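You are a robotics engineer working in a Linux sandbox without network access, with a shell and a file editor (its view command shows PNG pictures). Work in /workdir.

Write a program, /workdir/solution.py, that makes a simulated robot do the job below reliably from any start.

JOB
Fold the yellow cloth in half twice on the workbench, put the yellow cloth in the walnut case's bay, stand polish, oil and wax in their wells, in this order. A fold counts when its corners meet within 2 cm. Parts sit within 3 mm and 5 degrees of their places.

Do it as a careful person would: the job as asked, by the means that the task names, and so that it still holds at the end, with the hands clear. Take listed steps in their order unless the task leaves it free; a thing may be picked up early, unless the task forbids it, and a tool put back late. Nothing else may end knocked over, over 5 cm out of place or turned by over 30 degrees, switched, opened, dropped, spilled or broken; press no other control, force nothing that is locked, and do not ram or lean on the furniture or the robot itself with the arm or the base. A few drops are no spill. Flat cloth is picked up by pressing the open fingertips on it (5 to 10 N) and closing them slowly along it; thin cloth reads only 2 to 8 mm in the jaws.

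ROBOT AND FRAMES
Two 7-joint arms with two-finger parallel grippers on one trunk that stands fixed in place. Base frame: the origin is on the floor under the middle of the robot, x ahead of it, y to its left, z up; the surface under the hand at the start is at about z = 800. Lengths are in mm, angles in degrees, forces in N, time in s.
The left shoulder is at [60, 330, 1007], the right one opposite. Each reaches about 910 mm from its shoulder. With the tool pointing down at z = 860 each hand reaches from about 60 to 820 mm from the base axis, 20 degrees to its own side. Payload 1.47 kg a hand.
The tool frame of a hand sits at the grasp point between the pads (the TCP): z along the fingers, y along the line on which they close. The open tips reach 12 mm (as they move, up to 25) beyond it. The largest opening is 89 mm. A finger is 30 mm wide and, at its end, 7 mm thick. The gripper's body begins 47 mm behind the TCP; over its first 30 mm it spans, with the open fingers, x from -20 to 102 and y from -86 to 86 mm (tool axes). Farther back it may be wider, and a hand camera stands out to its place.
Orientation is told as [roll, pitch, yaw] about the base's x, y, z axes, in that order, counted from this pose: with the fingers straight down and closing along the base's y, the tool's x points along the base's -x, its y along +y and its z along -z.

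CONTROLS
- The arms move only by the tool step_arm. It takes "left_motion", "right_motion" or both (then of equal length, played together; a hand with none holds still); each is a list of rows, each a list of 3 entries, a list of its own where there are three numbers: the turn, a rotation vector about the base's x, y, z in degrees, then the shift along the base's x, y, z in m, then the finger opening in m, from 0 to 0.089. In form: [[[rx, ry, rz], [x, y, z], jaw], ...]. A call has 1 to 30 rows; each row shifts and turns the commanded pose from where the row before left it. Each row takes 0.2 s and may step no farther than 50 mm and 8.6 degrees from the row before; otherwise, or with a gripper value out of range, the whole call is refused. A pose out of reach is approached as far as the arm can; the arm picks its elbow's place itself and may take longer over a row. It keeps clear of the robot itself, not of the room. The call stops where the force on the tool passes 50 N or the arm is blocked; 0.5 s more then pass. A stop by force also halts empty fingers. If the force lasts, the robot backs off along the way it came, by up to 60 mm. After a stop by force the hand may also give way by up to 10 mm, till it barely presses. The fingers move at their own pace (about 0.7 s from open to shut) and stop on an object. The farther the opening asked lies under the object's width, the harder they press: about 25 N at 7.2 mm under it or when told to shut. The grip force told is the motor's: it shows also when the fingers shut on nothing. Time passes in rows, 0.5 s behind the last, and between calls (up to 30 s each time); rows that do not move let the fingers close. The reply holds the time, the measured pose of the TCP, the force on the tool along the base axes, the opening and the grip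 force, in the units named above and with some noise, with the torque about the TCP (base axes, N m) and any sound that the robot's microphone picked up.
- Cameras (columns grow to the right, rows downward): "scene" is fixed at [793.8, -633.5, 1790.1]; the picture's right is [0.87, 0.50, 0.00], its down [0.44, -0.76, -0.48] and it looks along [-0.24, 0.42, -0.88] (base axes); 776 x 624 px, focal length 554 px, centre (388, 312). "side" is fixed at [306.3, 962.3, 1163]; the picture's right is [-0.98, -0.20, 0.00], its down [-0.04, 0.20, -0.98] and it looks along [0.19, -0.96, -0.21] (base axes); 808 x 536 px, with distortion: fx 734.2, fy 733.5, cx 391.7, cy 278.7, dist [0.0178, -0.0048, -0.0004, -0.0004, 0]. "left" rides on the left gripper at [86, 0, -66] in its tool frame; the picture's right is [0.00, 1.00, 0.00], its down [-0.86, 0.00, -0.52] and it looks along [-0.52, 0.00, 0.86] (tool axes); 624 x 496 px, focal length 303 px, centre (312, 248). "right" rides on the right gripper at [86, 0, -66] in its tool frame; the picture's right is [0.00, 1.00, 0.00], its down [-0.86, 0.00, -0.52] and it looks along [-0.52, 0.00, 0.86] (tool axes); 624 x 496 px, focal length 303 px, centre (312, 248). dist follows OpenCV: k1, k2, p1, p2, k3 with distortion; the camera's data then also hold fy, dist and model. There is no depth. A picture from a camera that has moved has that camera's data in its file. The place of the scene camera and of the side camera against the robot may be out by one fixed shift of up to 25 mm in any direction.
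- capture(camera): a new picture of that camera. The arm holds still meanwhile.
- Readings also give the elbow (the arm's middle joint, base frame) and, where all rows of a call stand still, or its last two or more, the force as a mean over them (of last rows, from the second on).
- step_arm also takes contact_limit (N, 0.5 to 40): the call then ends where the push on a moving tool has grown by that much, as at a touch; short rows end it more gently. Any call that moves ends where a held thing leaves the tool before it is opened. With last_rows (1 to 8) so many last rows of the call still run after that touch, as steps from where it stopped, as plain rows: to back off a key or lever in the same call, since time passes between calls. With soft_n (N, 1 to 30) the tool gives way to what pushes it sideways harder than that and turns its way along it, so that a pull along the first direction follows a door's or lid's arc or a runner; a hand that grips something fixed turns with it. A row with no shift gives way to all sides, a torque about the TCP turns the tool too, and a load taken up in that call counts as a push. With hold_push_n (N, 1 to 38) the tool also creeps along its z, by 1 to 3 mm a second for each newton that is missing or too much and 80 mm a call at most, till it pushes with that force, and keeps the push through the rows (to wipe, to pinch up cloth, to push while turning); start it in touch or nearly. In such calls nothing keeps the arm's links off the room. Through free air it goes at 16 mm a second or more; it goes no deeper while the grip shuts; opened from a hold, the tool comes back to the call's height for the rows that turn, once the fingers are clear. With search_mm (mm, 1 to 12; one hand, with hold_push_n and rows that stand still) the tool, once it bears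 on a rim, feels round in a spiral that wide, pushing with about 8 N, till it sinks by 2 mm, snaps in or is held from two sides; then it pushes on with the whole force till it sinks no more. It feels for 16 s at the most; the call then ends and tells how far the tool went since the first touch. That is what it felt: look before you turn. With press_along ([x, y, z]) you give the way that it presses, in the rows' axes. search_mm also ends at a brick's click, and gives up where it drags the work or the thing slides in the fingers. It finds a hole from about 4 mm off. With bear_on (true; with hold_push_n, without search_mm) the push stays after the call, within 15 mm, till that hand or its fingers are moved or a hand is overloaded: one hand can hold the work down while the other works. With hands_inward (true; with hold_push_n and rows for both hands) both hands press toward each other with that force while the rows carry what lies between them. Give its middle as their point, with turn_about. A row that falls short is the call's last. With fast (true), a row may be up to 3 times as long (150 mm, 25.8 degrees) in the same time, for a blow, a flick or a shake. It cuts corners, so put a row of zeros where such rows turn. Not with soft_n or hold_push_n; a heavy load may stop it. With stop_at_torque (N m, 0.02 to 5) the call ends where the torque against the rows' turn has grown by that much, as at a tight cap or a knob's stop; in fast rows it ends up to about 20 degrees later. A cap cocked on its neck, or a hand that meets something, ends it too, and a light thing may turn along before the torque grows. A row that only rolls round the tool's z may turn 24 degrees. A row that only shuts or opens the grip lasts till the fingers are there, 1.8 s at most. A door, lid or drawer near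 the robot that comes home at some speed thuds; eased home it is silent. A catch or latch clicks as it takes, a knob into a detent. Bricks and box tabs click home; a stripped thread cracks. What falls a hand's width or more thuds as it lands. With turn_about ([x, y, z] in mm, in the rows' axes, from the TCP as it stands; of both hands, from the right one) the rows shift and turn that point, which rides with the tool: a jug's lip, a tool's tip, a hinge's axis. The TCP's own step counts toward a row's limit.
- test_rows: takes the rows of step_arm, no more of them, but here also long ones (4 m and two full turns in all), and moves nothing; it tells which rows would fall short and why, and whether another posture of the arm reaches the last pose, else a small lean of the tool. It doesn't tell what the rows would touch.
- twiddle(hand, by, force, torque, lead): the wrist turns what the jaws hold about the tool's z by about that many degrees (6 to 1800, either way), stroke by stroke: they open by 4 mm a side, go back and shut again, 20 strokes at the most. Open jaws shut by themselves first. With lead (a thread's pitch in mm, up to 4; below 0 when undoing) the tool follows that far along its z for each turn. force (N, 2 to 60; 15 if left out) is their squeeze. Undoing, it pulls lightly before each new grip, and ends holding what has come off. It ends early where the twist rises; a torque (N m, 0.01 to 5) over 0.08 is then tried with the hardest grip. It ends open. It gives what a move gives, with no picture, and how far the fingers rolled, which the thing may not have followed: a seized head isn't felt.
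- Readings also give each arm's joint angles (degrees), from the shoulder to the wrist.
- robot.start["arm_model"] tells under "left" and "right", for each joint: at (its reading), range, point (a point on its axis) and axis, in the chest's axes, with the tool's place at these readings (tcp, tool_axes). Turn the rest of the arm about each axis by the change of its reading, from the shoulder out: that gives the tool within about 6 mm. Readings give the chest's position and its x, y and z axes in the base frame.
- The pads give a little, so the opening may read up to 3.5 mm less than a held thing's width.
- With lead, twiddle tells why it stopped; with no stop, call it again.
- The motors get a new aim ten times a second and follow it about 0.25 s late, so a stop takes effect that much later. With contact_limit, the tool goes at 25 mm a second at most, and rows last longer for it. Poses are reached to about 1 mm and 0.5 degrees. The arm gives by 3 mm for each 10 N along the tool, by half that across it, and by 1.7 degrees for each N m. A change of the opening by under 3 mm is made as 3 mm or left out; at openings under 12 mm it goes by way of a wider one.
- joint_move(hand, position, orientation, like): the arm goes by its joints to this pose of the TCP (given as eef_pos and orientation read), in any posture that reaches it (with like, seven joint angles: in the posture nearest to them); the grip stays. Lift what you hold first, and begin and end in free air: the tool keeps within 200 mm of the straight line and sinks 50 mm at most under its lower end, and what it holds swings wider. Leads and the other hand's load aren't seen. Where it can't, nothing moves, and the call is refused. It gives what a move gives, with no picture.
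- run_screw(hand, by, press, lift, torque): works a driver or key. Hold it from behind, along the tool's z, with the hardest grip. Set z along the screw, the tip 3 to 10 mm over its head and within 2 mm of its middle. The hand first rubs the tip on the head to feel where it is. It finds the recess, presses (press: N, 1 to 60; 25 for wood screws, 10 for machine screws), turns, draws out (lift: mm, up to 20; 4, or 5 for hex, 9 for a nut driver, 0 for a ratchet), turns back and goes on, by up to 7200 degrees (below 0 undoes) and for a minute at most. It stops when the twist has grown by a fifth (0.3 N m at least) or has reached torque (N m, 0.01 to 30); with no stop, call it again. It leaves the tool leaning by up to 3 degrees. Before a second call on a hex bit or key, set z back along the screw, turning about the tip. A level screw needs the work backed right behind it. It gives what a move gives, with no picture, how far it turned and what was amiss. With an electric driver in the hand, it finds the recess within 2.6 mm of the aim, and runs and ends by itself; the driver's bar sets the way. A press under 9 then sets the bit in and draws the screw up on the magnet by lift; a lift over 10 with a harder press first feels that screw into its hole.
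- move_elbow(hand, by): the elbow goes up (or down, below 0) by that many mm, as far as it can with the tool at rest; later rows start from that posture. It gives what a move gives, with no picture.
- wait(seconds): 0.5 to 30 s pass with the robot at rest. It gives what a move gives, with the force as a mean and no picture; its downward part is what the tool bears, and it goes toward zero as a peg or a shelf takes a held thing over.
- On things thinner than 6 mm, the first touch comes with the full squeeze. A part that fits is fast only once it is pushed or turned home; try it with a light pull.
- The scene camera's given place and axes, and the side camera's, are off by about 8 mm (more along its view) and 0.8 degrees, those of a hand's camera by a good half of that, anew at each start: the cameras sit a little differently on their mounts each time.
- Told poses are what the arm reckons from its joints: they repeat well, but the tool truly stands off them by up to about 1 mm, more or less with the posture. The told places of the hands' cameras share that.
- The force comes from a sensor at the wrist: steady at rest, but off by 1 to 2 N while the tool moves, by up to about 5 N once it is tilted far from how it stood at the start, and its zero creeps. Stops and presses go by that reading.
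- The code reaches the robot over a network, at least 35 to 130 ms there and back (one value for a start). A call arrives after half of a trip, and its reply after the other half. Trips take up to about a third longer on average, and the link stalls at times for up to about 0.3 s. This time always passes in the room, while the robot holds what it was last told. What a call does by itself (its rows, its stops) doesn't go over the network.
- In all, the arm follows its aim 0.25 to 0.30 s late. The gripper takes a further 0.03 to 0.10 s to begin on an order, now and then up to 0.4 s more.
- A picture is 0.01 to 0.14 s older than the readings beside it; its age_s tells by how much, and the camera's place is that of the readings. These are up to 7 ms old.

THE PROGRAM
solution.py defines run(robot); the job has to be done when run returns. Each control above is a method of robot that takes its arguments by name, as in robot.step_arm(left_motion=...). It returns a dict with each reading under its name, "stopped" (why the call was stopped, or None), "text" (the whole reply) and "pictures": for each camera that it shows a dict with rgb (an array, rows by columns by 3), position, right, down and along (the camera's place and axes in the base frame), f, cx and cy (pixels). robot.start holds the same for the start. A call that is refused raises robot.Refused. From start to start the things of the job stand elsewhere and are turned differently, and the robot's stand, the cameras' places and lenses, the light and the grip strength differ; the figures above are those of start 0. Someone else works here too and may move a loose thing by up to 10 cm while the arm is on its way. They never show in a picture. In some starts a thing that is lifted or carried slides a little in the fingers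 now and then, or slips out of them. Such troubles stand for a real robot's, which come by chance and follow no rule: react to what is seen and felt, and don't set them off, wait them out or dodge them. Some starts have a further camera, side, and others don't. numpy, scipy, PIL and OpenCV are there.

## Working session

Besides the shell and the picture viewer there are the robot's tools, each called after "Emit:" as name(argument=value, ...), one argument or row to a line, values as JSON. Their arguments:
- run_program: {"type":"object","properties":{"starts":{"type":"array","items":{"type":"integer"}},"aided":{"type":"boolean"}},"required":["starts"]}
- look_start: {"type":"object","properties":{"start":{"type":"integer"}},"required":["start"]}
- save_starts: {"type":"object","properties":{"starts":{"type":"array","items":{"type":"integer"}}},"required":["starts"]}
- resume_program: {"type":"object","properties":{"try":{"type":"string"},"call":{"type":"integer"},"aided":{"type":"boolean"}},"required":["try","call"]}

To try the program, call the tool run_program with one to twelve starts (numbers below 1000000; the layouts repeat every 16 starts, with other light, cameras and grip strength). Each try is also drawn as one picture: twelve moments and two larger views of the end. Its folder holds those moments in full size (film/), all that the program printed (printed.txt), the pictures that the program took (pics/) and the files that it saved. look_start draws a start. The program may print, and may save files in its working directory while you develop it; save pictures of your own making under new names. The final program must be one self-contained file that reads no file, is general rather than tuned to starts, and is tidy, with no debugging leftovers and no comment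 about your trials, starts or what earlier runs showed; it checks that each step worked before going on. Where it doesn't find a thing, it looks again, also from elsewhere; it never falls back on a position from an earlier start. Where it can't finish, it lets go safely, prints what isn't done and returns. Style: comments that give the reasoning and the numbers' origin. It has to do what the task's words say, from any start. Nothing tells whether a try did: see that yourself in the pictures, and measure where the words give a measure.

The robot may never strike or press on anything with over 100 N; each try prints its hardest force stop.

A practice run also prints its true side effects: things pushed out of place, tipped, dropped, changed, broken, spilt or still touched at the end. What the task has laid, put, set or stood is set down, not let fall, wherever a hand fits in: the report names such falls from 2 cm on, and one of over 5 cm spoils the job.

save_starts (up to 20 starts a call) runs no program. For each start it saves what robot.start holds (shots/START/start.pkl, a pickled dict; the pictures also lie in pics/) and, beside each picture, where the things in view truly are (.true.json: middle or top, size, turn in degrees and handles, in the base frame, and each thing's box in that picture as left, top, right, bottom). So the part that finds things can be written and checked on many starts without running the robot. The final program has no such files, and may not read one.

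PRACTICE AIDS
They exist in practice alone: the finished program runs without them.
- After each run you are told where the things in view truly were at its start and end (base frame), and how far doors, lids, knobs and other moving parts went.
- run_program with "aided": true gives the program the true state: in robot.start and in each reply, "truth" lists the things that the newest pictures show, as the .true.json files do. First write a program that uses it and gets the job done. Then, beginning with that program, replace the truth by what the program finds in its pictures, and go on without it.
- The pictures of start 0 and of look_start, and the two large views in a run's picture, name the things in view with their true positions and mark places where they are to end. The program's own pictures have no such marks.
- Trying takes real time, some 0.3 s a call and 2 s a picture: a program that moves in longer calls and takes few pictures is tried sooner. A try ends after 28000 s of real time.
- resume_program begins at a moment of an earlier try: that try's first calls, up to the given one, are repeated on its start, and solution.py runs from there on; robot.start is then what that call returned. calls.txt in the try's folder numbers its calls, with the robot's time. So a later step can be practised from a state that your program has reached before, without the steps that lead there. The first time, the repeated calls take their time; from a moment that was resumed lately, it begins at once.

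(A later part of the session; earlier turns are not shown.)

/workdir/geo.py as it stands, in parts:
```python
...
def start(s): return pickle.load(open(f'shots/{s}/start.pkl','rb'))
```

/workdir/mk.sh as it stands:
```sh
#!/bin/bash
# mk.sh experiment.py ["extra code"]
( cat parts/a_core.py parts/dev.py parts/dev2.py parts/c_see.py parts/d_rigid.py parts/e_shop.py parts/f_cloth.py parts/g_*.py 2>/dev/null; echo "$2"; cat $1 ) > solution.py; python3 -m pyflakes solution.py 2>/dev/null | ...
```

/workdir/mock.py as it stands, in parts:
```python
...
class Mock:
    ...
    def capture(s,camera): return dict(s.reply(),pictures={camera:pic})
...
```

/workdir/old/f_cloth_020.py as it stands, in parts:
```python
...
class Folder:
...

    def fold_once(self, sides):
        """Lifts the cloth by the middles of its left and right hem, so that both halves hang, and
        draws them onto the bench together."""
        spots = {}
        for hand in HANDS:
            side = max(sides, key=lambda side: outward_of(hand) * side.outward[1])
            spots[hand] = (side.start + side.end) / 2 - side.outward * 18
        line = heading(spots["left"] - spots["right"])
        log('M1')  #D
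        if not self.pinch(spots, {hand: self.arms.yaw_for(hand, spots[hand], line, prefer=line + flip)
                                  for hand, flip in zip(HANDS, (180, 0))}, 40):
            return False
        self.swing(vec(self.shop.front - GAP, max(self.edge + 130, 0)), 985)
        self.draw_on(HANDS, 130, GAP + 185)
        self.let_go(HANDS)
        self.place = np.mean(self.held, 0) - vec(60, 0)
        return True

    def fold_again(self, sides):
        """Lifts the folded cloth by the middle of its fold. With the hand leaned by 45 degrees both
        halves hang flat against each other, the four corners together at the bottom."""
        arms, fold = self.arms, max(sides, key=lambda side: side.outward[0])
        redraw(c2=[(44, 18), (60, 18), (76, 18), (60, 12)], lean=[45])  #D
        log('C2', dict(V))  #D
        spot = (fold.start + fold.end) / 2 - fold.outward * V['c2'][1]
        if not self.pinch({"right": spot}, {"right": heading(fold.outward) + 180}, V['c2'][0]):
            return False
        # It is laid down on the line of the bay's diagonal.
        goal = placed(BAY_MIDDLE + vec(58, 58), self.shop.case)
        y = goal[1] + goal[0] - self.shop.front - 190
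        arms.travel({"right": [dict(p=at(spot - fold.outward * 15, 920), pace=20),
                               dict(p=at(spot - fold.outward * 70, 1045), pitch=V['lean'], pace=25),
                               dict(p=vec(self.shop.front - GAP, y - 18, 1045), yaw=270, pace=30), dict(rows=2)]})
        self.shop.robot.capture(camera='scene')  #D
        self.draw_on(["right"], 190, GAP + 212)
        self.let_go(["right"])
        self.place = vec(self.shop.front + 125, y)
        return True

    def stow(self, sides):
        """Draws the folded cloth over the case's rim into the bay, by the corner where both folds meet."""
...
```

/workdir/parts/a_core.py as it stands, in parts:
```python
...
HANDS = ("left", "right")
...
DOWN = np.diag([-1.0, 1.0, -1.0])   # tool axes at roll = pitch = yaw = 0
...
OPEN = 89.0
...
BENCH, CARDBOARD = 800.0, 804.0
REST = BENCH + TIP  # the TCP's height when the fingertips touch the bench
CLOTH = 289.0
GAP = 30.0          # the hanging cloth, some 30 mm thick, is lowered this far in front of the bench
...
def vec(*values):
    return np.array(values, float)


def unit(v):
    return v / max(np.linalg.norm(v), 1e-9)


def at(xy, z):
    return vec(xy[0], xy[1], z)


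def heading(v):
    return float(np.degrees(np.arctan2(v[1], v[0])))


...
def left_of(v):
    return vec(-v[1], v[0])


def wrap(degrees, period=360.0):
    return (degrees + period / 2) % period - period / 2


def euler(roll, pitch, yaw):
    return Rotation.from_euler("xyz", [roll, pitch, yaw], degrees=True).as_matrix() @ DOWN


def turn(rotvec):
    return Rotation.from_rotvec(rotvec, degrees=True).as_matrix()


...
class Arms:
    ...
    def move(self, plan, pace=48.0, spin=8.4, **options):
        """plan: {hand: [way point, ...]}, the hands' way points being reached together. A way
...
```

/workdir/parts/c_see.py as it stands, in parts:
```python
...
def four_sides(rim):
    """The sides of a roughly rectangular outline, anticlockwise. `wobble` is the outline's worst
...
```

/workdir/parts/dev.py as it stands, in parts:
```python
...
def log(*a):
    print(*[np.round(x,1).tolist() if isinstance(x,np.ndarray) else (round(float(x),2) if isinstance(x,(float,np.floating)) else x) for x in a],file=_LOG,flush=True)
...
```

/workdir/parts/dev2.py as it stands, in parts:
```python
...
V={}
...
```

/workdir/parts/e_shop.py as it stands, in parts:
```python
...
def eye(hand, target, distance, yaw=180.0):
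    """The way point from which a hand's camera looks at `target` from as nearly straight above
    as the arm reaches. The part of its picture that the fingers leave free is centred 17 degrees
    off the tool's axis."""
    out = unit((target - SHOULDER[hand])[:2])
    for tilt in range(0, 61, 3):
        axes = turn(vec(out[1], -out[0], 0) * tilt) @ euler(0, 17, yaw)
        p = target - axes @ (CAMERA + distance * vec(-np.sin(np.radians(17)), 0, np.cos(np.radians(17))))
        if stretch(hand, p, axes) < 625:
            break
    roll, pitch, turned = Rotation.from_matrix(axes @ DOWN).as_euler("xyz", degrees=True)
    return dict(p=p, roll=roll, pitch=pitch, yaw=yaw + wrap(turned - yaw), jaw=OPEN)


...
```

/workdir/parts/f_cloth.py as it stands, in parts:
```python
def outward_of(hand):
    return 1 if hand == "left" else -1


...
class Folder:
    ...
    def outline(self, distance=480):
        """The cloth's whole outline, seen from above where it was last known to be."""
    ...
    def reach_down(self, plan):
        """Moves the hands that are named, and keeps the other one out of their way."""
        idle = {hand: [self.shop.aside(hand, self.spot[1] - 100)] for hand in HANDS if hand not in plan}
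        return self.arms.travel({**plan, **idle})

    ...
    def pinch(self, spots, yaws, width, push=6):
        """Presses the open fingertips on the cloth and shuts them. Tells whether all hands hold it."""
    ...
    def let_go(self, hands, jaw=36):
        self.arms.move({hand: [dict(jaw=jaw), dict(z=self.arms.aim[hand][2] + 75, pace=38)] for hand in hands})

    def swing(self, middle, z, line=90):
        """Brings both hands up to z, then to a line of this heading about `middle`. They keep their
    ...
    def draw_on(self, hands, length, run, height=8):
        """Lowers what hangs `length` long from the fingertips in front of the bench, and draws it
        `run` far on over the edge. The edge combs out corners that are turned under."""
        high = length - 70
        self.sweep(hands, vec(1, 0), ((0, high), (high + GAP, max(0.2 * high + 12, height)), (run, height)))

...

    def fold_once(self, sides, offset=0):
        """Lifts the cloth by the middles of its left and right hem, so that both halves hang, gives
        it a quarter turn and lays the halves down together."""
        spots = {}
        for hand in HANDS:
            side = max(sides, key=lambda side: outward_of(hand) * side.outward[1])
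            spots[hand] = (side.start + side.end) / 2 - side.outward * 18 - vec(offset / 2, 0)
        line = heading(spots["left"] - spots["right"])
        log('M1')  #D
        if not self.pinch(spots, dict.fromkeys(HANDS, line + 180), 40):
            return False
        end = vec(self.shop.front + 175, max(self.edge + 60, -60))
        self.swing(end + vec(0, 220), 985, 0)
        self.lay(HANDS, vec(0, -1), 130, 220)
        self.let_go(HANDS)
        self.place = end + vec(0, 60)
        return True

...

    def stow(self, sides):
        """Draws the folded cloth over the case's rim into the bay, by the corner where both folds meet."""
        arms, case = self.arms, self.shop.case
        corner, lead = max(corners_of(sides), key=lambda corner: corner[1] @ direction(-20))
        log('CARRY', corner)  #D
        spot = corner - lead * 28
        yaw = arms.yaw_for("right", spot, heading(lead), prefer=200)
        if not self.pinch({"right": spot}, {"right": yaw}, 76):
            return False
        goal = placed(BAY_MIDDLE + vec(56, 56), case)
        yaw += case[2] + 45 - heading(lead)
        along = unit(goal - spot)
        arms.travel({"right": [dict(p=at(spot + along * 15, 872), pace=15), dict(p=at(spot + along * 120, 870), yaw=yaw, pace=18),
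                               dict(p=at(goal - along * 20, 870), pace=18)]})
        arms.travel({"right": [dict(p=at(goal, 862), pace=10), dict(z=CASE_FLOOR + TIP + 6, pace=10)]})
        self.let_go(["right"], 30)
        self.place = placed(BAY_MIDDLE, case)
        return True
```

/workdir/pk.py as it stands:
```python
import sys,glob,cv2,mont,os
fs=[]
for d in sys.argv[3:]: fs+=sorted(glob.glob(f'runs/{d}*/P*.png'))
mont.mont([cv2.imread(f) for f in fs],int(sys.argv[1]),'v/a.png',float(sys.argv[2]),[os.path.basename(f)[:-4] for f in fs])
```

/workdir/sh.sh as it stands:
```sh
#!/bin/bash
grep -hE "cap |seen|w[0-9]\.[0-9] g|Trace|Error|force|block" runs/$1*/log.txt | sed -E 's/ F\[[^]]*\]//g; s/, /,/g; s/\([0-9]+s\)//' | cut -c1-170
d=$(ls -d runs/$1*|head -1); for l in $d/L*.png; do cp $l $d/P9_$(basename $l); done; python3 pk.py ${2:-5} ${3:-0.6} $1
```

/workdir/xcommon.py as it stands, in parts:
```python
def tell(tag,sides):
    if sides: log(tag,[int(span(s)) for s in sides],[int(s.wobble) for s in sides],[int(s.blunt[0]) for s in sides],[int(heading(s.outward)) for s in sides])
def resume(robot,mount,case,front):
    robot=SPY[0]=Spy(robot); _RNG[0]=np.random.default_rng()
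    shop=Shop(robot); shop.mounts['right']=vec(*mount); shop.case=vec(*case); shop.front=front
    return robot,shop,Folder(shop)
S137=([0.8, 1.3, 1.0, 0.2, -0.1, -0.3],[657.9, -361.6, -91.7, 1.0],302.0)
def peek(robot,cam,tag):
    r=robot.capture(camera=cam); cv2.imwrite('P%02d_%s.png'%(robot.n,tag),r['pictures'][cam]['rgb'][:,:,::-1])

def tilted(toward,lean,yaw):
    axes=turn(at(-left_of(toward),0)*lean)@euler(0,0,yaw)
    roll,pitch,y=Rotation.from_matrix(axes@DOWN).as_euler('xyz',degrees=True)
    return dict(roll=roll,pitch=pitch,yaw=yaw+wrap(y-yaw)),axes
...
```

View /workdir/v/b.png

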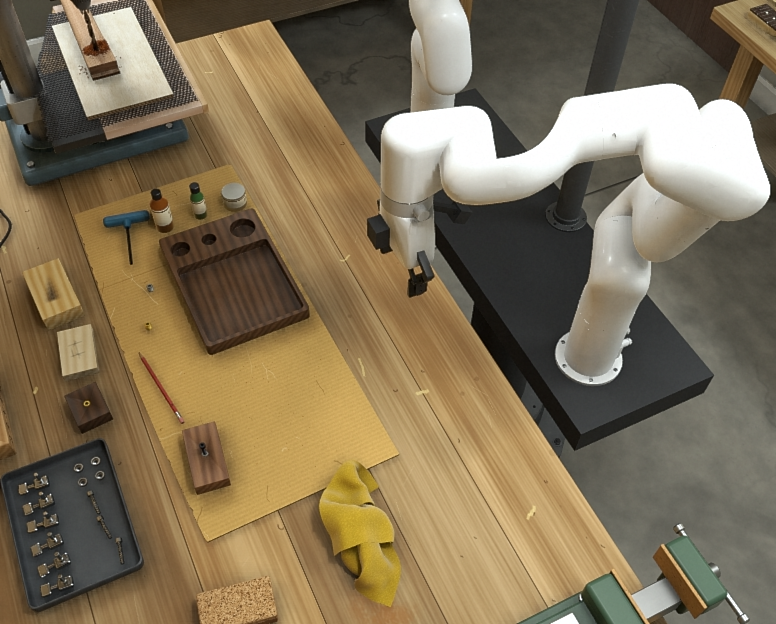

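```bash
cd /workdir && cp parts/f_cloth.py old/f_cloth_021.py && python3 - <<'E'
s=open('parts/f_cloth.py').read()
a=s.index('    def fold_once('); b=s.index('    def stow(')
new='''    def fold_once(self, sides):
        """Lifts the cloth by the middles of its left and right hem, so that both halves hang, and
        draws them onto the bench together."""
        spots = {}
        for hand in HANDS:
            side = max(sides, key=lambda side: outward_of(hand) * side.outward[1])
            spots[hand] = (side.start + side.end) / 2 - side.outward * 18
        line = heading(spots["left"] - spots["right"])
        log('M1')  #D
        if not self.pinch(spots, {"left": line + 180, "right": line}, 40):
            return False
        self.swing(vec(self.shop.front - GAP, np.clip(self.edge + 90, 0, 50)), 985)
        self.draw_on(HANDS, 130, GAP + 195)
        self.let_go(HANDS)
        self.place = np.mean(self.held, 0) - vec(60, 0)
        return True

    def scoop(self, hems, inward, yaws):
        """Takes two layers at their hems. A pinch would slide the upper one over the lower, so one
        fingertip pins both while the other comes in along the bare bench and pushes them up."""
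        arms, width = self.arms, V['W']
        if not self.reach_down({hand: [
                dict(angles(turn(at(-left_of(inward), 0) * 4) @ euler(0, 0, yaws[hand]), yaws[hand]), jaw=width,
                     p=at(hem + inward * (width / 2 - 9), 890)), dict(z=836, pace=28)] for hand, hem in hems.items()}):
            return False
        arms.move({hand: [dict(rows=6)] for hand in HANDS}, hold_push_n=6)
        # The hand moves on by half of what the jaws close, a row ahead of them as it is slower to follow.
        arms.move({hand: [dict(p=arms.aim[hand][:3] + at(inward * min(4 * (k + 1), width / 2 - 1.5), 0),
                               jaw=max(width - 8 * k, 0)) for k in range(width // 8 + 2)] for hand in HANDS}, hold_push_n=6)
        arms.move({hand: [dict(z=845, pace=12)] for hand in HANDS})
        return all(arms.width(hand) > self.HELD for hand in HANDS)

    def fold_again(self, sides):
        """Carries the right end of the folded cloth over onto its left end."""
        arms = self.arms
        first, last = (max(sides, key=lambda side: sign * side.outward[1]) for sign in (-1, 1))
        a, b, inward = unit(first.end - first.start), unit(last.end - last.start), -first.outward
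        hems = {"left": first.end - a * 15, "right": first.start + a * 14}
        goals = {"left": last.start + b * 15, "right": last.end - b * 14}
        log('M2', V)  #D
        if not self.scoop(hems, inward, {"left": heading(a) + 180, "right": heading(a) + 360}):
            self.let_go(HANDS)
            return False
        way = {hand: goals[hand] - last.outward * (V['W'] - V['less']) - arms.aim[hand][:2] for hand in HANDS}
        arms.move({hand: [dict(p=at(arms.aim[hand][:2] + way[hand] * (1 - np.cos(t)) / 2, REST + V['H'] + 78 * np.sin(t)), pace=20)
                          for t in np.radians([35, 60, 90, 120, 150, 180])] for hand in HANDS})
        self.shop.robot.capture(camera='right')  #D
        arms.move({hand: [dict(p=arms.aim[hand][:3] + at(inward * 13, 0), jaw=30, rows=2),
                          dict(p=arms.aim[hand][:3] + at(inward * (V['W'] + 14), 0), pace=7), dict(z=900, pace=25)] for hand in HANDS})
        self.place = (last.start + last.end) / 2 - last.outward * CLOTH / 4
        return True

'''
open('parts/f_cloth.py','w').write(s[:a]+new+s[b:])
s=open('parts/a_core.py').read()
s=s.replace('''def turn(rotvec):''','''def angles(axes, yaw):
    """Roll, pitch and yaw of the tool's axes, the yaw being counted near the given one."""
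    roll, pitch, turned = Rotation.from_matrix(axes @ DOWN).as_euler("xyz", degrees=True)
    return dict(roll=roll, pitch=pitch, yaw=yaw + wrap(turned - yaw))


def turn(rotvec):''')
open('parts/a_core.py','w').write(s)
s=open('parts/e_shop.py').read()
s=s.replace('''    roll, pitch, turned = Rotation.from_matrix(axes @ DOWN).as_euler("xyz", degrees=True)
    return dict(p=p, roll=roll, pitch=pitch, yaw=yaw + wrap(turned - yaw), jaw=OPEN)''','''    return dict(angles(axes, yaw), p=p, jaw=OPEN)''')
open('parts/e_shop.py','w').write(s)
s=open('xcommon.py').read(); open('xcommon.py','w').write(s[:s.index('def tilted')])
E
cat > x4.py <<'E'
def run(robot):
    robot,shop,f=resume(robot,*S137); arms=f.arms; V.update(W=56,less=7,H=10)
    f.place=vec(490,50); sides=four_sides(f.outline()); tell('seen0',sides)
    f.fold_once(sides); sides=four_sides(f.outline(400)); tell('seen1',sides)
    f.fold_again(sides); sides=four_sides(f.outline(320)); tell('seen2',sides)
E
./mk.sh x4.py "$(cat xcommon.py)"
```

```text
(no output)
```

Emit:
resume_program(
  try="020_start137",
  call=75,
  aided=true,
)

```text
start 137: the program ran to its end; ended at 212 s after 19 calls; force stops 0; side effects: none; picture: runs/026_start137/film.png
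truly, at the start (base frame, mm): yellow cloth middle [680.0, 196.0, 823.0], its own corners [[731.0, 216.0, 801.0], [656.0, 312.0, 801.0], [735.0, 246.0, 824.0], [640.0, 72.0, 805.0]], 21% lying open; workbench top [560.0, -130.0, 802.0], turned -90.0 degrees; walnut case's bay top [659.0, -322.0, 812.0], turned -92.0 degrees; walnut case middle [657.0, -362.0, 818.0], turned -92.0 degrees; guitar polish bottle middle [724.0, -559.0, 854.0], turned -88.0 degrees; fretboard oil bottle middle [649.0, -557.0, 846.0], turned -85.0 degrees; fret wax tin middle [574.0, -555.0, 822.0], turned -92.0 degrees; left bench drawer middle [522.0, 100.0, 678.0], slid to 0.0 (shut 0.0, open 340.0); black neck bolt middle [841.0, -28.0, 840.0], turned -100.0 degrees
truly, at the end (base frame, mm): yellow cloth middle [436.0, -1.0, 802.0], its own corners [[373.0, -152.0, 802.0], [369.0, -146.0, 806.0], [367.0, 148.0, 802.0], [368.0, 145.0, 801.0]], 50% lying open; workbench top [560.0, -130.0, 802.0], turned -90.0 degrees; walnut case's bay top [659.0, -322.0, 812.0], turned -92.0 degrees; walnut case middle [657.0, -362.0, 818.0], turned -92.0 degrees; guitar polish bottle middle [724.0, -559.0, 854.0], turned -88.0 degrees; fretboard oil bottle middle [649.0, -557.0, 846.0], turned -85.0 degrees; fret wax tin middle [574.0, -555.0, 822.0], turned -92.0 degrees; vise jaw middle [308.0, 480.0, 858.0], slid to 80.0 (shut 0.0, open 90.0); vise handle middle [221.0, 480.0, 840.0], turned to 7200.0 degrees (shut 0.0, open 8100.0); left bench drawer middle [522.0, 100.0, 678.0], slid to 0.0 (shut 0.0, open 340.0)
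truly, parts that move: left bench drawer slides from 0 (shut) to 340 (open) mm: 0 at the start, 0 to 0 on the way, 0 at the end; vise jaw slides from 0 (shut) to 90 (open) mm: 80 at the start, 80 to 80 on the way, 80 at the end; vise handle turns from 0 (shut) to 8100 (open) degrees: 7200 at the start, 7200 to 7200 on the way, 7200 at the end; right bench drawer slides from 0 (shut) to 340 (open) mm: 0 at the start, 0 to 0 on the way, 0 at the end
```

```bash
cd /workdir && rm v/a.png; ./sh.sh 026 3 1.0
```

```text
#1 t=164.1 l[330.9,380.5,1079.7] [0,0,-90] w0.0 g23| r[426.9,50.7,1191.2] [0,17,-180] w88.9 g0| 
#2 cap right [[636,-92,804],[344,-94,804],[341,197,801],[632,199,804]] 0.97 810.0
seen0 [285,291,292,288] [2,1,2,3] [0,2,4,2] [0,90,-178,-88]
#6 t=178.1 l[488.8,179.2,825.9] [1,0,-89] w2.5 g7| r[493.7,-71.8,825.5] [0,0,91] w2.5 g5| 
#7 t=179.1 l[487.7,179.9,842.3] [0,0,-89] w2.5 g7| r[493.0,-72.0,842.0] [0,0,91] w2.5 g5| 
#8 t=182.6 l[272.3,126.5,985.5] [0,0,-90] w2.5 g7| r[273.0,-126.2,985.6] [0,0,90] w2.5 g4| 
#9 t=187.0 l[496.9,125.9,833.3] [0,0,-90] w2.5 g7| r[497.7,-126.4,833.8] [0,0,90] w2.5 g6| 
#12 cap right [[373,-152,802],[369,-146,806],[367,148,802],[368,145,801]] 0.5 813.0
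seen1 [144,297,143,290] [1,1,0,2] [1,5,4,0] [89,-179,-88,0]
#19 cap right [[373,-152,802],[369,-146,806],[367,148,802],[368,145,801]] 0.5 812.0
seen2 [143,297,145,290] [0,1,0,2] [0,5,4,1] [89,-179,-88,0]
```

View /workdir/v/a.png

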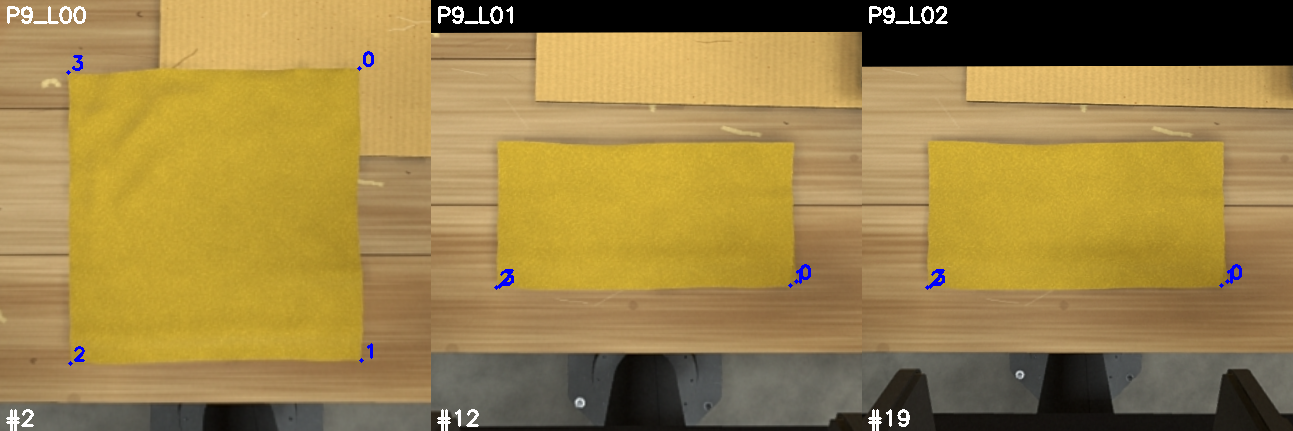

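```bash
cd /workdir && sed -n '/^M2/,$p' runs/026*/log.txt | cut -c1-420 | head -6; python3 - <<'E'
import pickle
s=pickle.load(open('shots/0/start.pkl','rb'))
import json
for h in ('left','right'):
    m=s['arm_model'][h]
    print(h,json.dumps(m)[:900])
E
```

```text
M2 {'W': 56, 'less': 7, 'H': 10}
#13 t=198.6(7s) l[498.6, -117.8, 832.8] [-2, 1, 179] F[-8.0, 22.2, 2.0] w55.1 g0| r[388.4, -138.9, 834.6] [7, 1, -1] F[7.7, -22.1, -1.2] w57.2 g0| 
#14 t=199.4(2s) l[498.1, -118.0, 832.4] [-2, 1, 179] F[-8.1, 22.1, 2.2] w55.1 g0| r[388.1, -139.0, 834.4] [7, 1, -1] F[7.7, -22.0, -1.3] w57.2 g0| 
#15 t=200.3(3s) l[498.1, -118.0, 832.4] [-2, 1, 179] F[-8.1, 22.1, 2.3] w55.1 g0| r[388.1, -139.0, 834.4] [7, 1, -1] F[7.8, -22.1, -1.3] w57.2 g0| 
#16 t=201.1(4s) l[498.1, -118.0, 832.4] [-2, 1, 179] F[-8.1, 22.1, 2.3] w55.1 g0| r[388.0, -139.0, 834.4] [7, 1, -1] F[7.7, -22.0, -1.5] w57.2 g0| 
#17 t=207.2(16s) l[498.7, -118.5, 907.5] [-2, 1, 179] F[-8.8, 22.2, 0.9] w36.4 g0| r[387.7, -139.4, 909.4] [7, 1, -1] F[8.5, -22.0, -0.4] w36.0 g0| 
left {"at": [9.3, 8.83, 24.31, 79.2, -3.62, 92.72, -146.87], "range": [[-175.0, 175.0], [-116.0, 118.0], [-175.0, 175.0], [-3.0, 181.0], [-175.0, 175.0], [-95.0, 178.0], [-175.0, 175.0]], "point": [[60.0, 330.0, 0.0], [60.0, 330.0, 0.0], [104.4, 322.7, 289.5], [147.6, 293.8, 282.2], [433.5, 112.6, 375.8], [433.5, 112.6, 375.8], [497.1, 71.0, 278.8]], "axis": [[0.0, 0.0, -1.0], [0.1616, 0.9869, 0.0], [-0.1515, 0.0248, -0.9881], [0.5488, 0.8336, -0.0632], [-0.836, 0.5467, -0.0477], [0.5473, 0.8369, -0.0001], [-0.0002, 0.0003, 1.0]], "slides": [false, false, false, false, false, false, false], "tcp": [497.1, 71.0, 129.0], "tool_axes": [[-1.0, 0.0009, -0.0002], [0.0009, 1.0, -0.0003], [0.0002, -0.0003, -1.0]]}
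right {"at": [-62.8, -18.4, 37.35, 115.19, 11.15, 79.81, 151.21], "range": [[-175.0, 175.0], [-116.0, 118.0], [-175.0, 175.0], [-3.0, 181.0], [-175.0, 175.0], [-95.0, 178.0], [-175.0, 175.0]], "point": [[60.0, -330.0, 0.0], [60.0, -330.0, 0.0], [17.7, -247.8, 278.0], [64.2, -268.4, 291.2], [378.4, -424.6, 305.4], [378.4, -424.6, 305.4], [444.9, -461.4, 208.4]], "axis": [[0.0, 0.0, 1.0], [0.8894, 0.4571, 0.0], [-0.1443, 0.2807, 0.9489], [0.4438, 0.8754, -0.1915], [0.8617, -0.4756, -0.1769], [0.483, 0.8756, -0.0011], [-0.0005, -0.001, -1.0]], "slides": [false, false, false, false, false, false, false], "tcp": [444.8, -461.6, 58.6], "tool_axes": [[-1.0, 0.0016, 0.0005], [0.0016, 1.0, -0.001], [-0.0005, -0.001, -1.0]]}
```

```bash
cd /workdir && python3 - <<'E'
s=open('parts/f_cloth.py').read()
a=s.index('    def scoop('); b=s.index('    def stow(')
new='''    def scoop(self, hem, inward, yaw):
        """Takes two layers at their hems. A pinch would slide the upper one over the lower, so one
        fingertip pins both while the other comes in along the bare bench and pushes them up."""
        arms, width = self.arms, V['W']
        lean = angles(turn(at(-left_of(inward), 0) * 4) @ euler(0, 0, yaw), yaw)
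        if not self.reach_down({"right": [dict(lean, p=at(hem + inward * (width / 2 - 9), 890), jaw=width), dict(z=836, pace=28)]}):
            return False
        arms.move({"right": [dict(rows=6)]}, hold_push_n=6)
        # The hand moves on by half of what the jaws close, a row ahead of them as it is slower to follow.
        arms.move({"right": [dict(p=arms.aim["right"][:3] + at(inward * min(4 * (k + 1), width / 2 - 1.5), 0),
                                  jaw=max(width - 8 * k, 0)) for k in range(width // 8 + 2)]}, hold_push_n=6)
        arms.move({"right": [dict(z=845, pace=12)]})
        return arms.width("right") > self.HELD

    def fold_again(self, sides):
        """Carries the right end of the folded cloth over onto its left end."""
        arms = self.arms
        first, last = (max(sides, key=lambda side: sign * side.outward[1]) for sign in (-1, 1))
        a, b, inward = unit(first.end - first.start), unit(last.start - last.end), last.outward
        log('M2', V)  #D
        if not self.scoop(first.start + a * V['at'], -first.outward, heading(a) + 180):
            self.let_go(["right"])
            return False
        goal = last.end + b * V['at'] - inward * (V['W'] - V['less'])
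        start = arms.aim["right"][:2].copy()
        arms.move({"right": [dict(p=at(start + (goal - start) * (1 - np.cos(t)) / 2, REST + V['H'] + 78 * np.sin(t)), pace=20)
                             for t in np.radians([35, 60, 90, 120, 150, 180])]})
        peek(self.shop.robot,'right','there')  #D
        arms.move({"right": [dict(p=arms.aim["right"][:3] + at(inward * 13, 0), jaw=30, rows=2),
                             dict(p=arms.aim["right"][:3] + at(inward * (V['W'] + 14), 0), pace=7), dict(z=900, pace=25)]})
        self.place = (last.start + last.end) / 2 - inward * CLOTH / 4
        return True

'''
open('parts/f_cloth.py','w').write(s[:a]+new+s[b:])
E
cat > x4.py <<'E'
def run(robot):
    robot,shop,f=resume(robot,*S137); arms=f.arms; V.update(W=56,less=7,H=10,at=55)
    f.place=vec(436,0); sides=four_sides(f.outline(400)); tell('seen1',sides)
    f.fold_again(sides); sides=four_sides(f.outline(320)); tell('seen2',sides)
E
./mk.sh x4.py "$(cat xcommon.py)"
```

```text
(no output)
```

Emit:
resume_program(
  try="026_start137",
  call=87,
  aided=true,
)

```text
start 137: the program ran to its end; ended at 213 s after 13 calls; force stops 0; side effects: none; picture: runs/027_start137/film.png
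truly, at the start (base frame, mm): yellow cloth middle [680.0, 196.0, 823.0], its own corners [[731.0, 216.0, 801.0], [656.0, 312.0, 801.0], [735.0, 246.0, 824.0], [640.0, 72.0, 805.0]], 21% lying open; workbench top [560.0, -130.0, 802.0], turned -90.0 degrees; walnut case's bay top [659.0, -322.0, 812.0], turned -92.0 degrees; walnut case middle [657.0, -362.0, 818.0], turned -92.0 degrees; guitar polish bottle middle [724.0, -559.0, 854.0], turned -88.0 degrees; fretboard oil bottle middle [649.0, -557.0, 846.0], turned -85.0 degrees; fret wax tin middle [574.0, -555.0, 822.0], turned -92.0 degrees; left bench drawer middle [522.0, 100.0, 678.0], slid to 0.0 (shut 0.0, open 340.0); black neck bolt middle [841.0, -28.0, 840.0], turned -100.0 degrees
truly, at the end (base frame, mm): yellow cloth middle [425.0, 78.0, 806.0], its own corners [[303.0, 29.0, 801.0], [383.0, 188.0, 813.0], [370.0, 157.0, 802.0], [369.0, 151.0, 801.0]], 34% lying open; workbench top [560.0, -130.0, 802.0], turned -90.0 degrees; walnut case's bay top [659.0, -322.0, 812.0], turned -92.0 degrees; walnut case middle [657.0, -362.0, 818.0], turned -92.0 degrees; guitar polish bottle middle [724.0, -559.0, 854.0], turned -88.0 degrees; fretboard oil bottle middle [649.0, -557.0, 846.0], turned -85.0 degrees; fret wax tin middle [574.0, -555.0, 822.0], turned -92.0 degrees; vise jaw middle [308.0, 480.0, 858.0], slid to 80.0 (shut 0.0, open 90.0); vise handle middle [221.0, 480.0, 840.0], turned to 7200.0 degrees (shut 0.0, open 8100.0); oil bottle cap middle [720.0, 570.0, 943.0], turned -80.0 degrees
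truly, parts that move: left bench drawer slides from 0 (shut) to 340 (open) mm: 0 at the start, 0 to 0 on the way, 0 at the end; vise jaw slides from 0 (shut) to 90 (open) mm: 80 at the start, 80 to 80 on the way, 80 at the end; vise handle turns from 0 (shut) to 8100 (open) degrees: 7200 at the start, 7200 to 7200 on the way, 7200 at the end; right bench drawer slides from 0 (shut) to 340 (open) mm: 0 at the start, 0 to 0 on the way, 0 at the end
```

```bash
cd /workdir && rm v/a.png; rm runs/027*/L00.png; ./sh.sh 027 3 0.9
```

```text
#2 cap right [[373,-152,802],[369,-146,806],[367,148,802],[368,145,801]] 0.5 813.0
seen1 [143,297,144,290] [1,1,1,2] [1,5,4,1] [89,-179,-88,0]
#8 cap right [[335,-71,801],[372,76,827],[367,150,802],[368,146,801]] 0.33 835.0
#11 cap right [[303,29,801],[383,188,813],[370,157,802],[369,151,801]] 0.34 834.0
#13 cap right [[303,29,801],[383,188,813],[370,157,802],[369,151,801]] 0.34 834.0
seen2 [165,225,139,157] [34,29,26,22] [24,6,20,18] [65,163,-85,-29]
```

View /workdir/v/a.png

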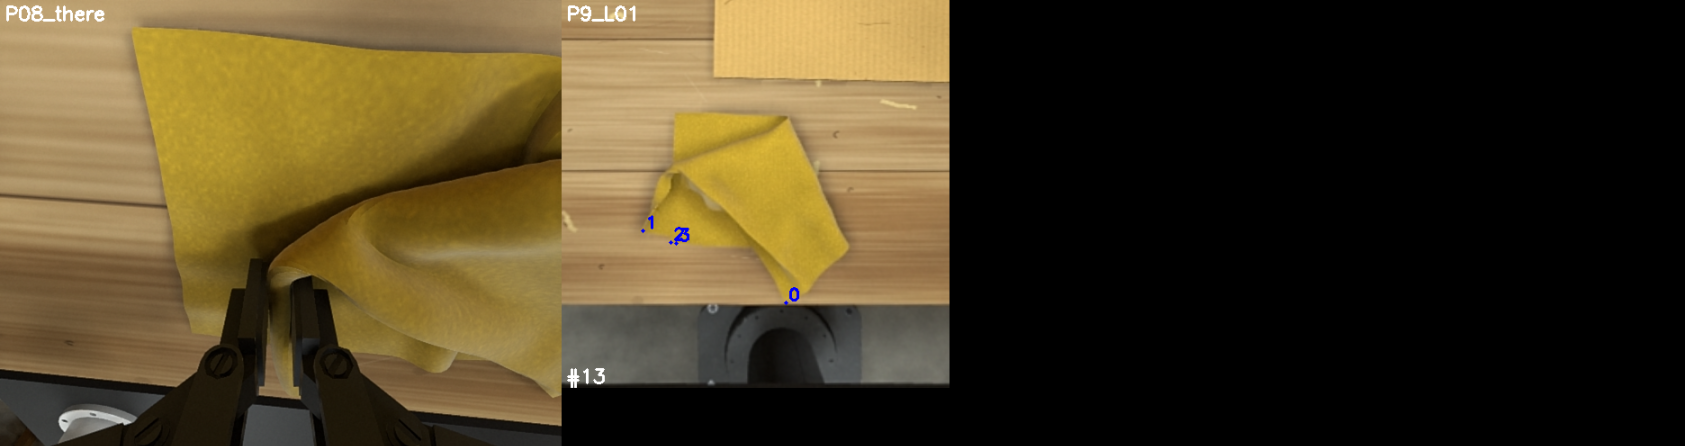

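```bash
cd /workdir && sed -n '/^M2/,$p' runs/027*/log.txt | cut -c1-200 | head -8; sed -n 3,8p runs/024*/log.txt | cut -c1-200
```

```text
M2 {'W': 56, 'less': 7, 'H': 10, 'at': 55}
#3 t=196.4(4s) l[330.0, 245.5, 1080.2] [0, 0, -90] F[0.0, 0.1, 0.1] w36.4 g0| r[422.9, -128.1, 835.4] [-4, 0, -178] F[-0.2, -0.3, 0.7] w55.4 g0| 
#4 t=198.2(5s) r[423.2, -128.0, 824.2] [-4, 0, -178] F[-0.1, 0.0, 1.1] w55.4 g0| 
#5 t=201.2(19s) r[422.8, -101.0, 825.6] [-4, 0, -178] F[-1.1, -1.4, 6.5] w10.4 g26| 
#6 t=202.3(7s) r[422.0, -101.1, 847.2] [-4, 0, -178] F[-0.4, 0.2, 0.4] w10.4 g26| 
#7 t=206.1(21s) r[419.7, 97.9, 834.9] [-4, 0, -178] F[-0.4, 0.0, 0.6] w10.4 g25| 
#8 cap right [[335, -71, 801], [372, 76, 827], [367, 150, 802], [368, 146, 801]] 0.33 835.0
#9 t=209.7(20s) r[421.1, 167.3, 900.2] [-4, 0, -178] F[-0.1, 0.1, 0.3] w29.9 g0| 
  dist 10:14 32:6
seen1 [147, 302, 139, 294] [0, 1, 0, 1] [0, 4, 6, 1] [0, 91, -177, -90]
#3 t=198.6(6s) l[344.3, 60.5, 837.1] [4, 0, -87] F[-0.1, 0.0, 0.1] w54.7 g0| r[349.5, -53.8, 835.7] [-4, 0, 93] F[0.0, 0.4, 0.4] w56.2 g0| 
#4 t=200.4(7s) l[345.5, 60.0, 824.3] [4, 0, -87] F[0.2, 0.2, 3.3] w54.7 g0| r[350.2, -53.5, 824.0] [-4, 0, 93] F[0.3, -0.4, 2.0] w56.2 g0| 
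#5 t=207.7(36s) l[373.4, 61.3, 826.0] [4, 0, -87] F[-1.1, 0.3, 6.1] w2.5 g28| r[377.2, -51.5, 825.8] [-4, 0, 93] F[-1.4, 0.7, 6.1] w2.9 g10| 
#6 cap left [[375, 62, 801], [374, 73, 804], [626, 72, 805], [620, 69, 804]] 0.43 825.0
```

```bash
cd /workdir && python3 - <<'E'
s=open('parts/f_cloth.py').read()
a=s.index('    def scoop('); b=s.index('    def stow(')
new='''    def scoop(self, hems, inward):
        """Takes two layers at their hems. A pinch would slide the upper one over the lower, so one
        fingertip pins both while the other comes in along the bare bench and pushes them up."""
        arms, width, plan = self.arms, V['W'], {}
        for hand, yaw, away in (("left", 180, V['away']), ("right", 360, 0)):
            yaw += heading(inward) - 90
            axes = turn(at(inward * away - left_of(inward) * V['lean'], 0)) @ euler(0, 0, yaw)
            p = at(hems[hand] + inward * (width / 2 - V['out']), BENCH) - 23 * axes[:, 2]
            plan[hand] = [dict(angles(axes, yaw), p=at(p, 890), jaw=width), dict(z=834, pace=28)]
        if not self.reach_down(plan):
            return False
        arms.move({hand: [dict(rows=9)] for hand in HANDS}, hold_push_n=V['push'])
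        # The hand moves on by half of what the jaws close, a row ahead of them as it is slower to follow.
        arms.move({hand: [dict(p=arms.aim[hand][:3] + at(inward * min(4 * (k + 1), width / 2 - 1.5), 0),
                               jaw=max(width - 8 * k, 0)) for k in range(width // 8 + 2)] for hand in HANDS}, hold_push_n=V['push'])
        arms.move({hand: [dict(z=845, pace=12)] for hand in HANDS})
        self.shop.robot.capture(camera='right')  #D
        return all(arms.width(hand) > self.HELD for hand in HANDS)

    def fold_again(self, sides):
        """Carries the right end of the folded cloth over onto its left end."""
        arms = self.arms
        first, last = (max(sides, key=lambda side: sign * side.outward[1]) for sign in (-1, 1))
        a, b, inward = unit(first.end - first.start), unit(last.start - last.end), last.outward
        hems = {"left": first.end - a * 26, "right": first.start + a * 15}
        goals = {"left": last.start - b * 26, "right": last.end + b * 15}
        log('M2', V)  #D
        if not self.scoop(hems, -first.outward):
            self.let_go(HANDS)
            return False
        way = {hand: goals[hand] - hems[hand] - inward * 2 * (V['W'] - V['out']) for hand in HANDS}
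        arms.move({hand: [dict(p=at(arms.aim[hand][:2] + way[hand] * (1 - np.cos(t)) / 2, REST + V['H'] + 78 * np.sin(t)), pace=20)
                          for t in np.radians([35, 60, 90, 120, 150, 180])] for hand in HANDS})
        peek(self.shop.robot,'right','there')  #D
        arms.move({hand: [dict(p=arms.aim[hand][:3] + at(inward * 13, 0), jaw=30, rows=2),
                          dict(p=arms.aim[hand][:3] + at(inward * (V['W'] + 14), 0), pace=7), dict(z=900, pace=25)] for hand in HANDS})
        self.place = (last.start + last.end) / 2 - inward * CLOTH / 4
        return True

'''
open('parts/f_cloth.py','w').write(s[:a]+new+s[b:])
E
sed -i 's/V.update(.*)/V.update(W=48,out=8,H=10,away=25,lean=4,push=6)/' x4.py
./mk.sh x4.py "$(cat xcommon.py)"
sed -i 's/"cap |seen|w\[0-9\]\\.\[0-9\] g|/"cap |seen|w1?[0-9]\\.[0-9] g|/; s/s\/ F\\\[\[^\]\]\*\\\]\/\/g; //' sh.sh; sed -i 's/cut -c1-170/cut -c1-200/' sh.sh; cat sh.sh | head -2
```

```text
#!/bin/bash
grep -hE "cap |seen|w1?[0-9]\.[0-9] g|Trace|Error|force|block" runs/$1*/log.txt | sed -E 's/, /,/g; s/\([0-9]+s\)//' | cut -c1-200
```

Emit:
resume_program(
  try="026_start137",
  call=87,
  aided=true,
)

```text
start 137: the program ran to its end; ended at 219 s after 12 calls; force stops 0; side effects: none; picture: runs/028_start137/film.png
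truly, at the start (base frame, mm): yellow cloth middle [680.0, 196.0, 823.0], its own corners [[731.0, 216.0, 801.0], [656.0, 312.0, 801.0], [735.0, 246.0, 824.0], [640.0, 72.0, 805.0]], 21% lying open; workbench top [560.0, -130.0, 802.0], turned -90.0 degrees; walnut case's bay top [659.0, -322.0, 812.0], turned -92.0 degrees; walnut case middle [657.0, -362.0, 818.0], turned -92.0 degrees; guitar polish bottle middle [724.0, -559.0, 854.0], turned -88.0 degrees; fretboard oil bottle middle [649.0, -557.0, 846.0], turned -85.0 degrees; fret wax tin middle [574.0, -555.0, 822.0], turned -92.0 degrees; left bench drawer middle [522.0, 100.0, 678.0], slid to 0.0 (shut 0.0, open 340.0); black neck bolt middle [841.0, -28.0, 840.0], turned -100.0 degrees
truly, at the end (base frame, mm): yellow cloth middle [433.0, 79.0, 803.0], its own corners [[362.0, 145.0, 810.0], [361.0, 148.0, 811.0], [367.0, 152.0, 802.0], [367.0, 148.0, 801.0]], 27% lying open; workbench top [560.0, -130.0, 802.0], turned -90.0 degrees; walnut case's bay top [659.0, -322.0, 812.0], turned -92.0 degrees; walnut case middle [657.0, -362.0, 818.0], turned -92.0 degrees; guitar polish bottle middle [724.0, -559.0, 854.0], turned -88.0 degrees; fretboard oil bottle middle [649.0, -557.0, 846.0], turned -85.0 degrees; fret wax tin middle [574.0, -555.0, 822.0], turned -92.0 degrees; vise jaw middle [308.0, 480.0, 858.0], slid to 80.0 (shut 0.0, open 90.0); vise handle middle [221.0, 480.0, 840.0], turned to 7200.0 degrees (shut 0.0, open 8100.0); left bench drawer middle [522.0, 100.0, 678.0], slid to 0.0 (shut 0.0, open 340.0); oil bottle cap middle [720.0, 570.0, 943.0], turned -80.0 degrees
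truly, parts that move: left bench drawer slides from 0 (shut) to 340 (open) mm: 0 at the start, 0 to 0 on the way, 0 at the end; vise jaw slides from 0 (shut) to 90 (open) mm: 80 at the start, 80 to 80 on the way, 80 at the end; vise handle turns from 0 (shut) to 8100 (open) degrees: 7200 at the start, 7200 to 7200 on the way, 7200 at the end; right bench drawer slides from 0 (shut) to 340 (open) mm: 0 at the start, 0 to 0 on the way, 0 at the end
```

```bash
cd /workdir && rm v/a.png; rm runs/028*/L00.png; ./sh.sh 028 2 0.9
```

```text
#2 cap right [[373,-152,802],[369,-146,806],[367,148,802],[368,145,801]] 0.5 813.0
seen1 [144,296,144,291] [0,1,1,2] [1,5,4,1] [89,-179,-88,0]
#5 t=204.4 l[491.5,-110.4,829.0] [-3,-24,-178] F[0.5,-0.7,7.0] w4.0 g24| r[384.1,-110.1,826.3] [4,0,2] F[-0.2,-0.8,5.5] w3.2 g25| 
#6 t=206.3 l[490.6,-109.2,843.8] [-2,-23,-178] F[-0.3,0.4,0.6] w3.2 g22| r[383.9,-111.2,846.7] [4,0,2] F[-0.4,0.1,1.0] w3.2 g25| 
#7 cap right [[371,-111,821],[368,-112,825],[368,147,802],[369,144,801]] 0.44 837.0
#8 t=210.7 l[486.8,102.2,837.1] [-4,-25,-177] F[0.8,0.4,4.6] w3.2 g23| r[379.4,105.2,837.8] [4,0,2] F[-0.4,0.7,2.3] w3.2 g25| 
#9 cap right [[366,105,812],[364,105,816],[367,146,802],[367,142,801]] 0.25 829.0
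#12 cap right [[362,145,810],[361,148,811],[367,152,802],[367,148,801]] 0.27 814.0
seen2 [148,151,147,145] [0,1,1,0] [0,7,1,2] [-2,91,179,-89]
```

View /workdir/v/a.png

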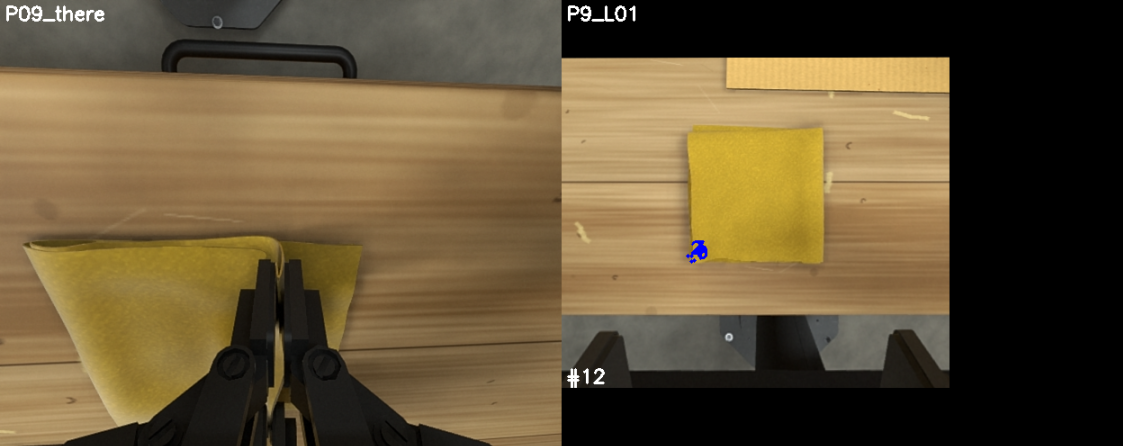

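```bash
cd /workdir && grep -n -i "block" runs/020_start138/log.txt | cut -c1-100 | head -3; n=$(grep -n -i "block" runs/020_start138/log.txt | head -1 | cut -d: -f1); sed -n "$((n-9)),$((n+1))p" runs/020_start138/log.txt | cut -c1-330; grep survey runs/020_start138/log.txt; echo; grep -il "block" runs/0{17,18,19,20}_*/log.txt; for r in 018 019 020; do grep -h "^ROUND" runs/${r}_*/log.txt | awk '{print $2, $4}' ; done | awk '$2!=""{k=$1" "int(($2+200)/45)*45-200; c[k]++} END{for(k in c) print k,c[k]}' | sort
```

```text
141:#108 t=255.4(13s) l[213.2, 213.8, 987.5] [0, 0, 90] F[0.9, 0.0, 0.2] w2.0 g24| r[214.2, -21.9, 9
flat? 1.02 [289, 297, 293, 289] [6, 1, 3, 3] [11, 4, 3, 3]
ROUND True 12 180
#102 t=241.8(4s) l[275.2, 212.3, 890.9] [0, 0, -180] F[-0.1, -0.4, 0.2] w36.1 g0| r[512.4, 211.0, 888.6] [-2, 2, 180] F[-0.1, -0.3, -0.2] w36.1 g0| 
#103 t=242.9(2s) l[276.2, 212.6, 837.5] [0, 0, -180] F[0.0, 0.1, -0.1] w36.1 g0| r[511.5, 213.1, 836.8] [0, 1, -180] F[-0.2, 0.4, 0.6] w36.1 g0| 
#104 t=244.7(8s) l[276.1, 212.8, 825.9] [0, 0, -180] F[0.3, -0.6, 3.0] w36.1 g0| r[512.2, 213.1, 829.2] [-1, 1, -180] F[-0.3, 1.6, 3.9] w36.1 g0| 
#105 t=246.3(10s) l[276.4, 211.3, 826.3] [0, 0, -180] F[-0.6, -0.6, 7.6] w5.9 g2| r[512.5, 212.6, 826.5] [-1, 1, -180] F[-1.2, -1.1, 4.8] w2.5 g2| 
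#106 t=247.7(9s) l[275.5, 213.1, 842.9] [0, 0, -180] F[0.1, -0.3, 0.1] w2.0 g24| r[511.7, 211.8, 842.1] [-1, 1, -180] F[-0.2, 0.0, 0.3] w2.0 g24| 
#107 t=252.9(35s) l[169.2, 212.7, 1109.7] [0, 0, 90] F[-0.2, -0.1, -0.2] w2.0 g24| r[169.4, -22.0, 1108.0] [0, 0, 90] F[-0.1, 0.2, 0.3] w2.0 g23| 
LAY 1.0
#108 t=255.4(13s) l[213.2, 213.8, 987.5] [0, 0, 90] F[0.9, 0.0, 0.2] w2.0 g24| r[214.2, -21.9, 985.8] [0, 0, 90] F[1.5, -0.4, -1.8] w2.0 g24| stopped in row 10 (left hand): the arm was blocked (forearm on something outside); the com the left forearm leant on something, up to 20 N stops so far: 1
#109 t=261.2(28s) l[200.3, 213.9, 840.3] [0, 0, 90] F[-0.5, -0.4, 0.3] w2.0 g24| r[201.2, -21.9, 834.9] [0, 0, 90] F[0.0, 0.3, 0.1] w2.0 g24|  the left forearm leant on something, up to 12 N stops so far: 1
survey 4 [-0.4, 3.1, 13.7, 0.3, 0.0, 0.8] [570.9, -280.6, -90.7, 1.0] 200.0 [np.float64(0.95), np.float64(0.99), np.float64(0.95), np.float64(0.89)]

runs/019_start127/log.txt
runs/019_start129/log.txt
runs/019_start131/log.txt
runs/020_start138/log.txt
False -20 58
False 115 14
False 160 4
False 25 36
False 70 32
True -20 53
True 160 2
True 25 24
True 70 25
```

```bash
cd /workdir && for s in 127 129 131; do f=runs/019_start$s/log.txt; grep survey $f | cut -c1-90; grep -i -B1 "block" $f | head -2 | sed -E 's/ F\[[^]]*\]//g' | cut -c1-260; done; for s in 0 1 2 3 4 5 6 7 8 9 10 11 12 13 14 15; do python3 - <<E
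import glob,json
T=json.load(open(glob.glob('shots/$s/pics/*scene.true.json')[0])); T=T if isinstance(T,list) else T.get('things',T)
P=lambda t:[v for k,v in t.items() if k.startswith(('middle','top','cent')) and isinstance(v,list)][0]
print($s,[[int(v) for v in P(t)[:2]] for t in T if t['name'] in('walnut case',)],end=' ')
E
done; grep -lE "leant" runs/0{1,2}*/log.txt | tr '\n' ' '
```

```text
survey 4 [-0.4, 4.1, 9.0, 0.0, -0.3, -0.0] [558.0, -253.2, -92.0, 1.0] 202.0 [np.float64(0
#67 t=171.2(12s) l[264.4, 242.2, 826.7] [0, 0, -90] w2.4 g6| r[264.7, 4.8, 835.6] [0, 0, 90] w1.9 g28| 
#68 t=174.0(16s) l[238.4, 210.7, 849.6] [4, -2, -93] w40.3 g0| r[219.8, 5.0, 827.7] [0, 0, 90] w40.1 g0| stopped in row 8 (left hand): the arm was blocked; the commanded pose is now the measured  stops so far: 1
survey 4 [-5.0, 2.7, 2.1, 0.5, 0.3, -0.3] [560.6, -264.5, -92.7, 1.0] 202.0 [np.float64(0.
#143 t=362.5(7s) l[276.6, 227.7, 826.5] [0, 0, -90] w2.5 g8| r[275.7, -3.6, 827.6] [0, 0, 90] w2.5 g6| 
#144 t=365.6(11s) l[243.0, 225.0, 839.5] [2, -2, -88] w40.5 g0| r[219.4, -2.1, 825.5] [0, 0, 90] w40.1 g0| stopped in row 10 (left hand): the arm was blocked; the commanded pose is now the measured stops so far: 1
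survey 4 [-0.8, 0.9, -2.4, 0.4, -0.3, 0.0] [577.9, -224.1, -90.0, 1.0] 200.0 [np.float64(0
#105 t=255.3(7s) l[263.8, 272.0, 828.3] [0, 0, -90] w2.0 g28| r[261.8, 32.8, 830.3] [0, 0, 89] w1.7 g22| 
#106 t=257.7(10s) l[251.1, 224.0, 880.5] [6, -16, -88] w40.5 g0| r[221.8, 32.0, 825.6] [0, 0, 89] w40.5 g0| stopped in row 8 (left hand): the arm was blocked; the commanded pose is now the measured  stops so far: 1
0 [[558, -314]] 1 [[561, -265]] 2 [[621, -224]] 3 [[579, -224]] 4 [[618, -76]] 5 [[621, -350]] 6 [[614, -223]] 7 [[617, -308]] 8 [[563, -283]] 9 [[657, -362]] 10 [[572, -280]] 11 [[626, -217]] 12 [[570, -357]] 13 [[613, -206]] 14 [[602, -232]] 15 [[557, -251]] runs/020_start138/log.txt 
```

```bash
cd /workdir && ls runs/020_start138/film | tr '\n' ' '; ls runs/020_start138/pics | tail -8 | tr '\n' ' '; sed -n '106,110p' runs/020_start138/calls.txt | cut -c1-300
```

```text
00_0s.png 01_25s.png 02_48s.png 03_64s.png 04_85s.png 05_106s.png 06_128s.png 07_151s.png 08_183s.png 09_207s.png 10_246s.png 11_276s.png 143_right.json 143_right.png 145_right.json 145_right.png 147_left.json 147_left.png 150_right.json 150_right.png 106 247.7 s step_arm
107 252.9 s step_arm
108 255.4 s step_arm
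109 261.2 s step_arm
110 262.9 s step_arm
```

```bash
cd /workdir && cat > x5.py <<'E'
def run(robot):
    robot,shop,f=resume(robot,*S137); arms=f.arms
    def say(): log('J',[(h,arms.now[h+'_joint angles'],arms.now[h+'_elbow']) for h in HANDS])
    say(); peek(robot,'scene','a')
    arms.move({h:[dict(z=1020)] for h in HANDS}); say(); peek(robot,'scene','b')
    try: peek(robot,'side','b')
    except Exception: pass
    arms.now=robot.move_elbow(hand='left',by=150); say(); peek(robot,'scene','c')
E
./mk.sh x5.py "$(cat xcommon.py)"
```

```text
(no output)
```

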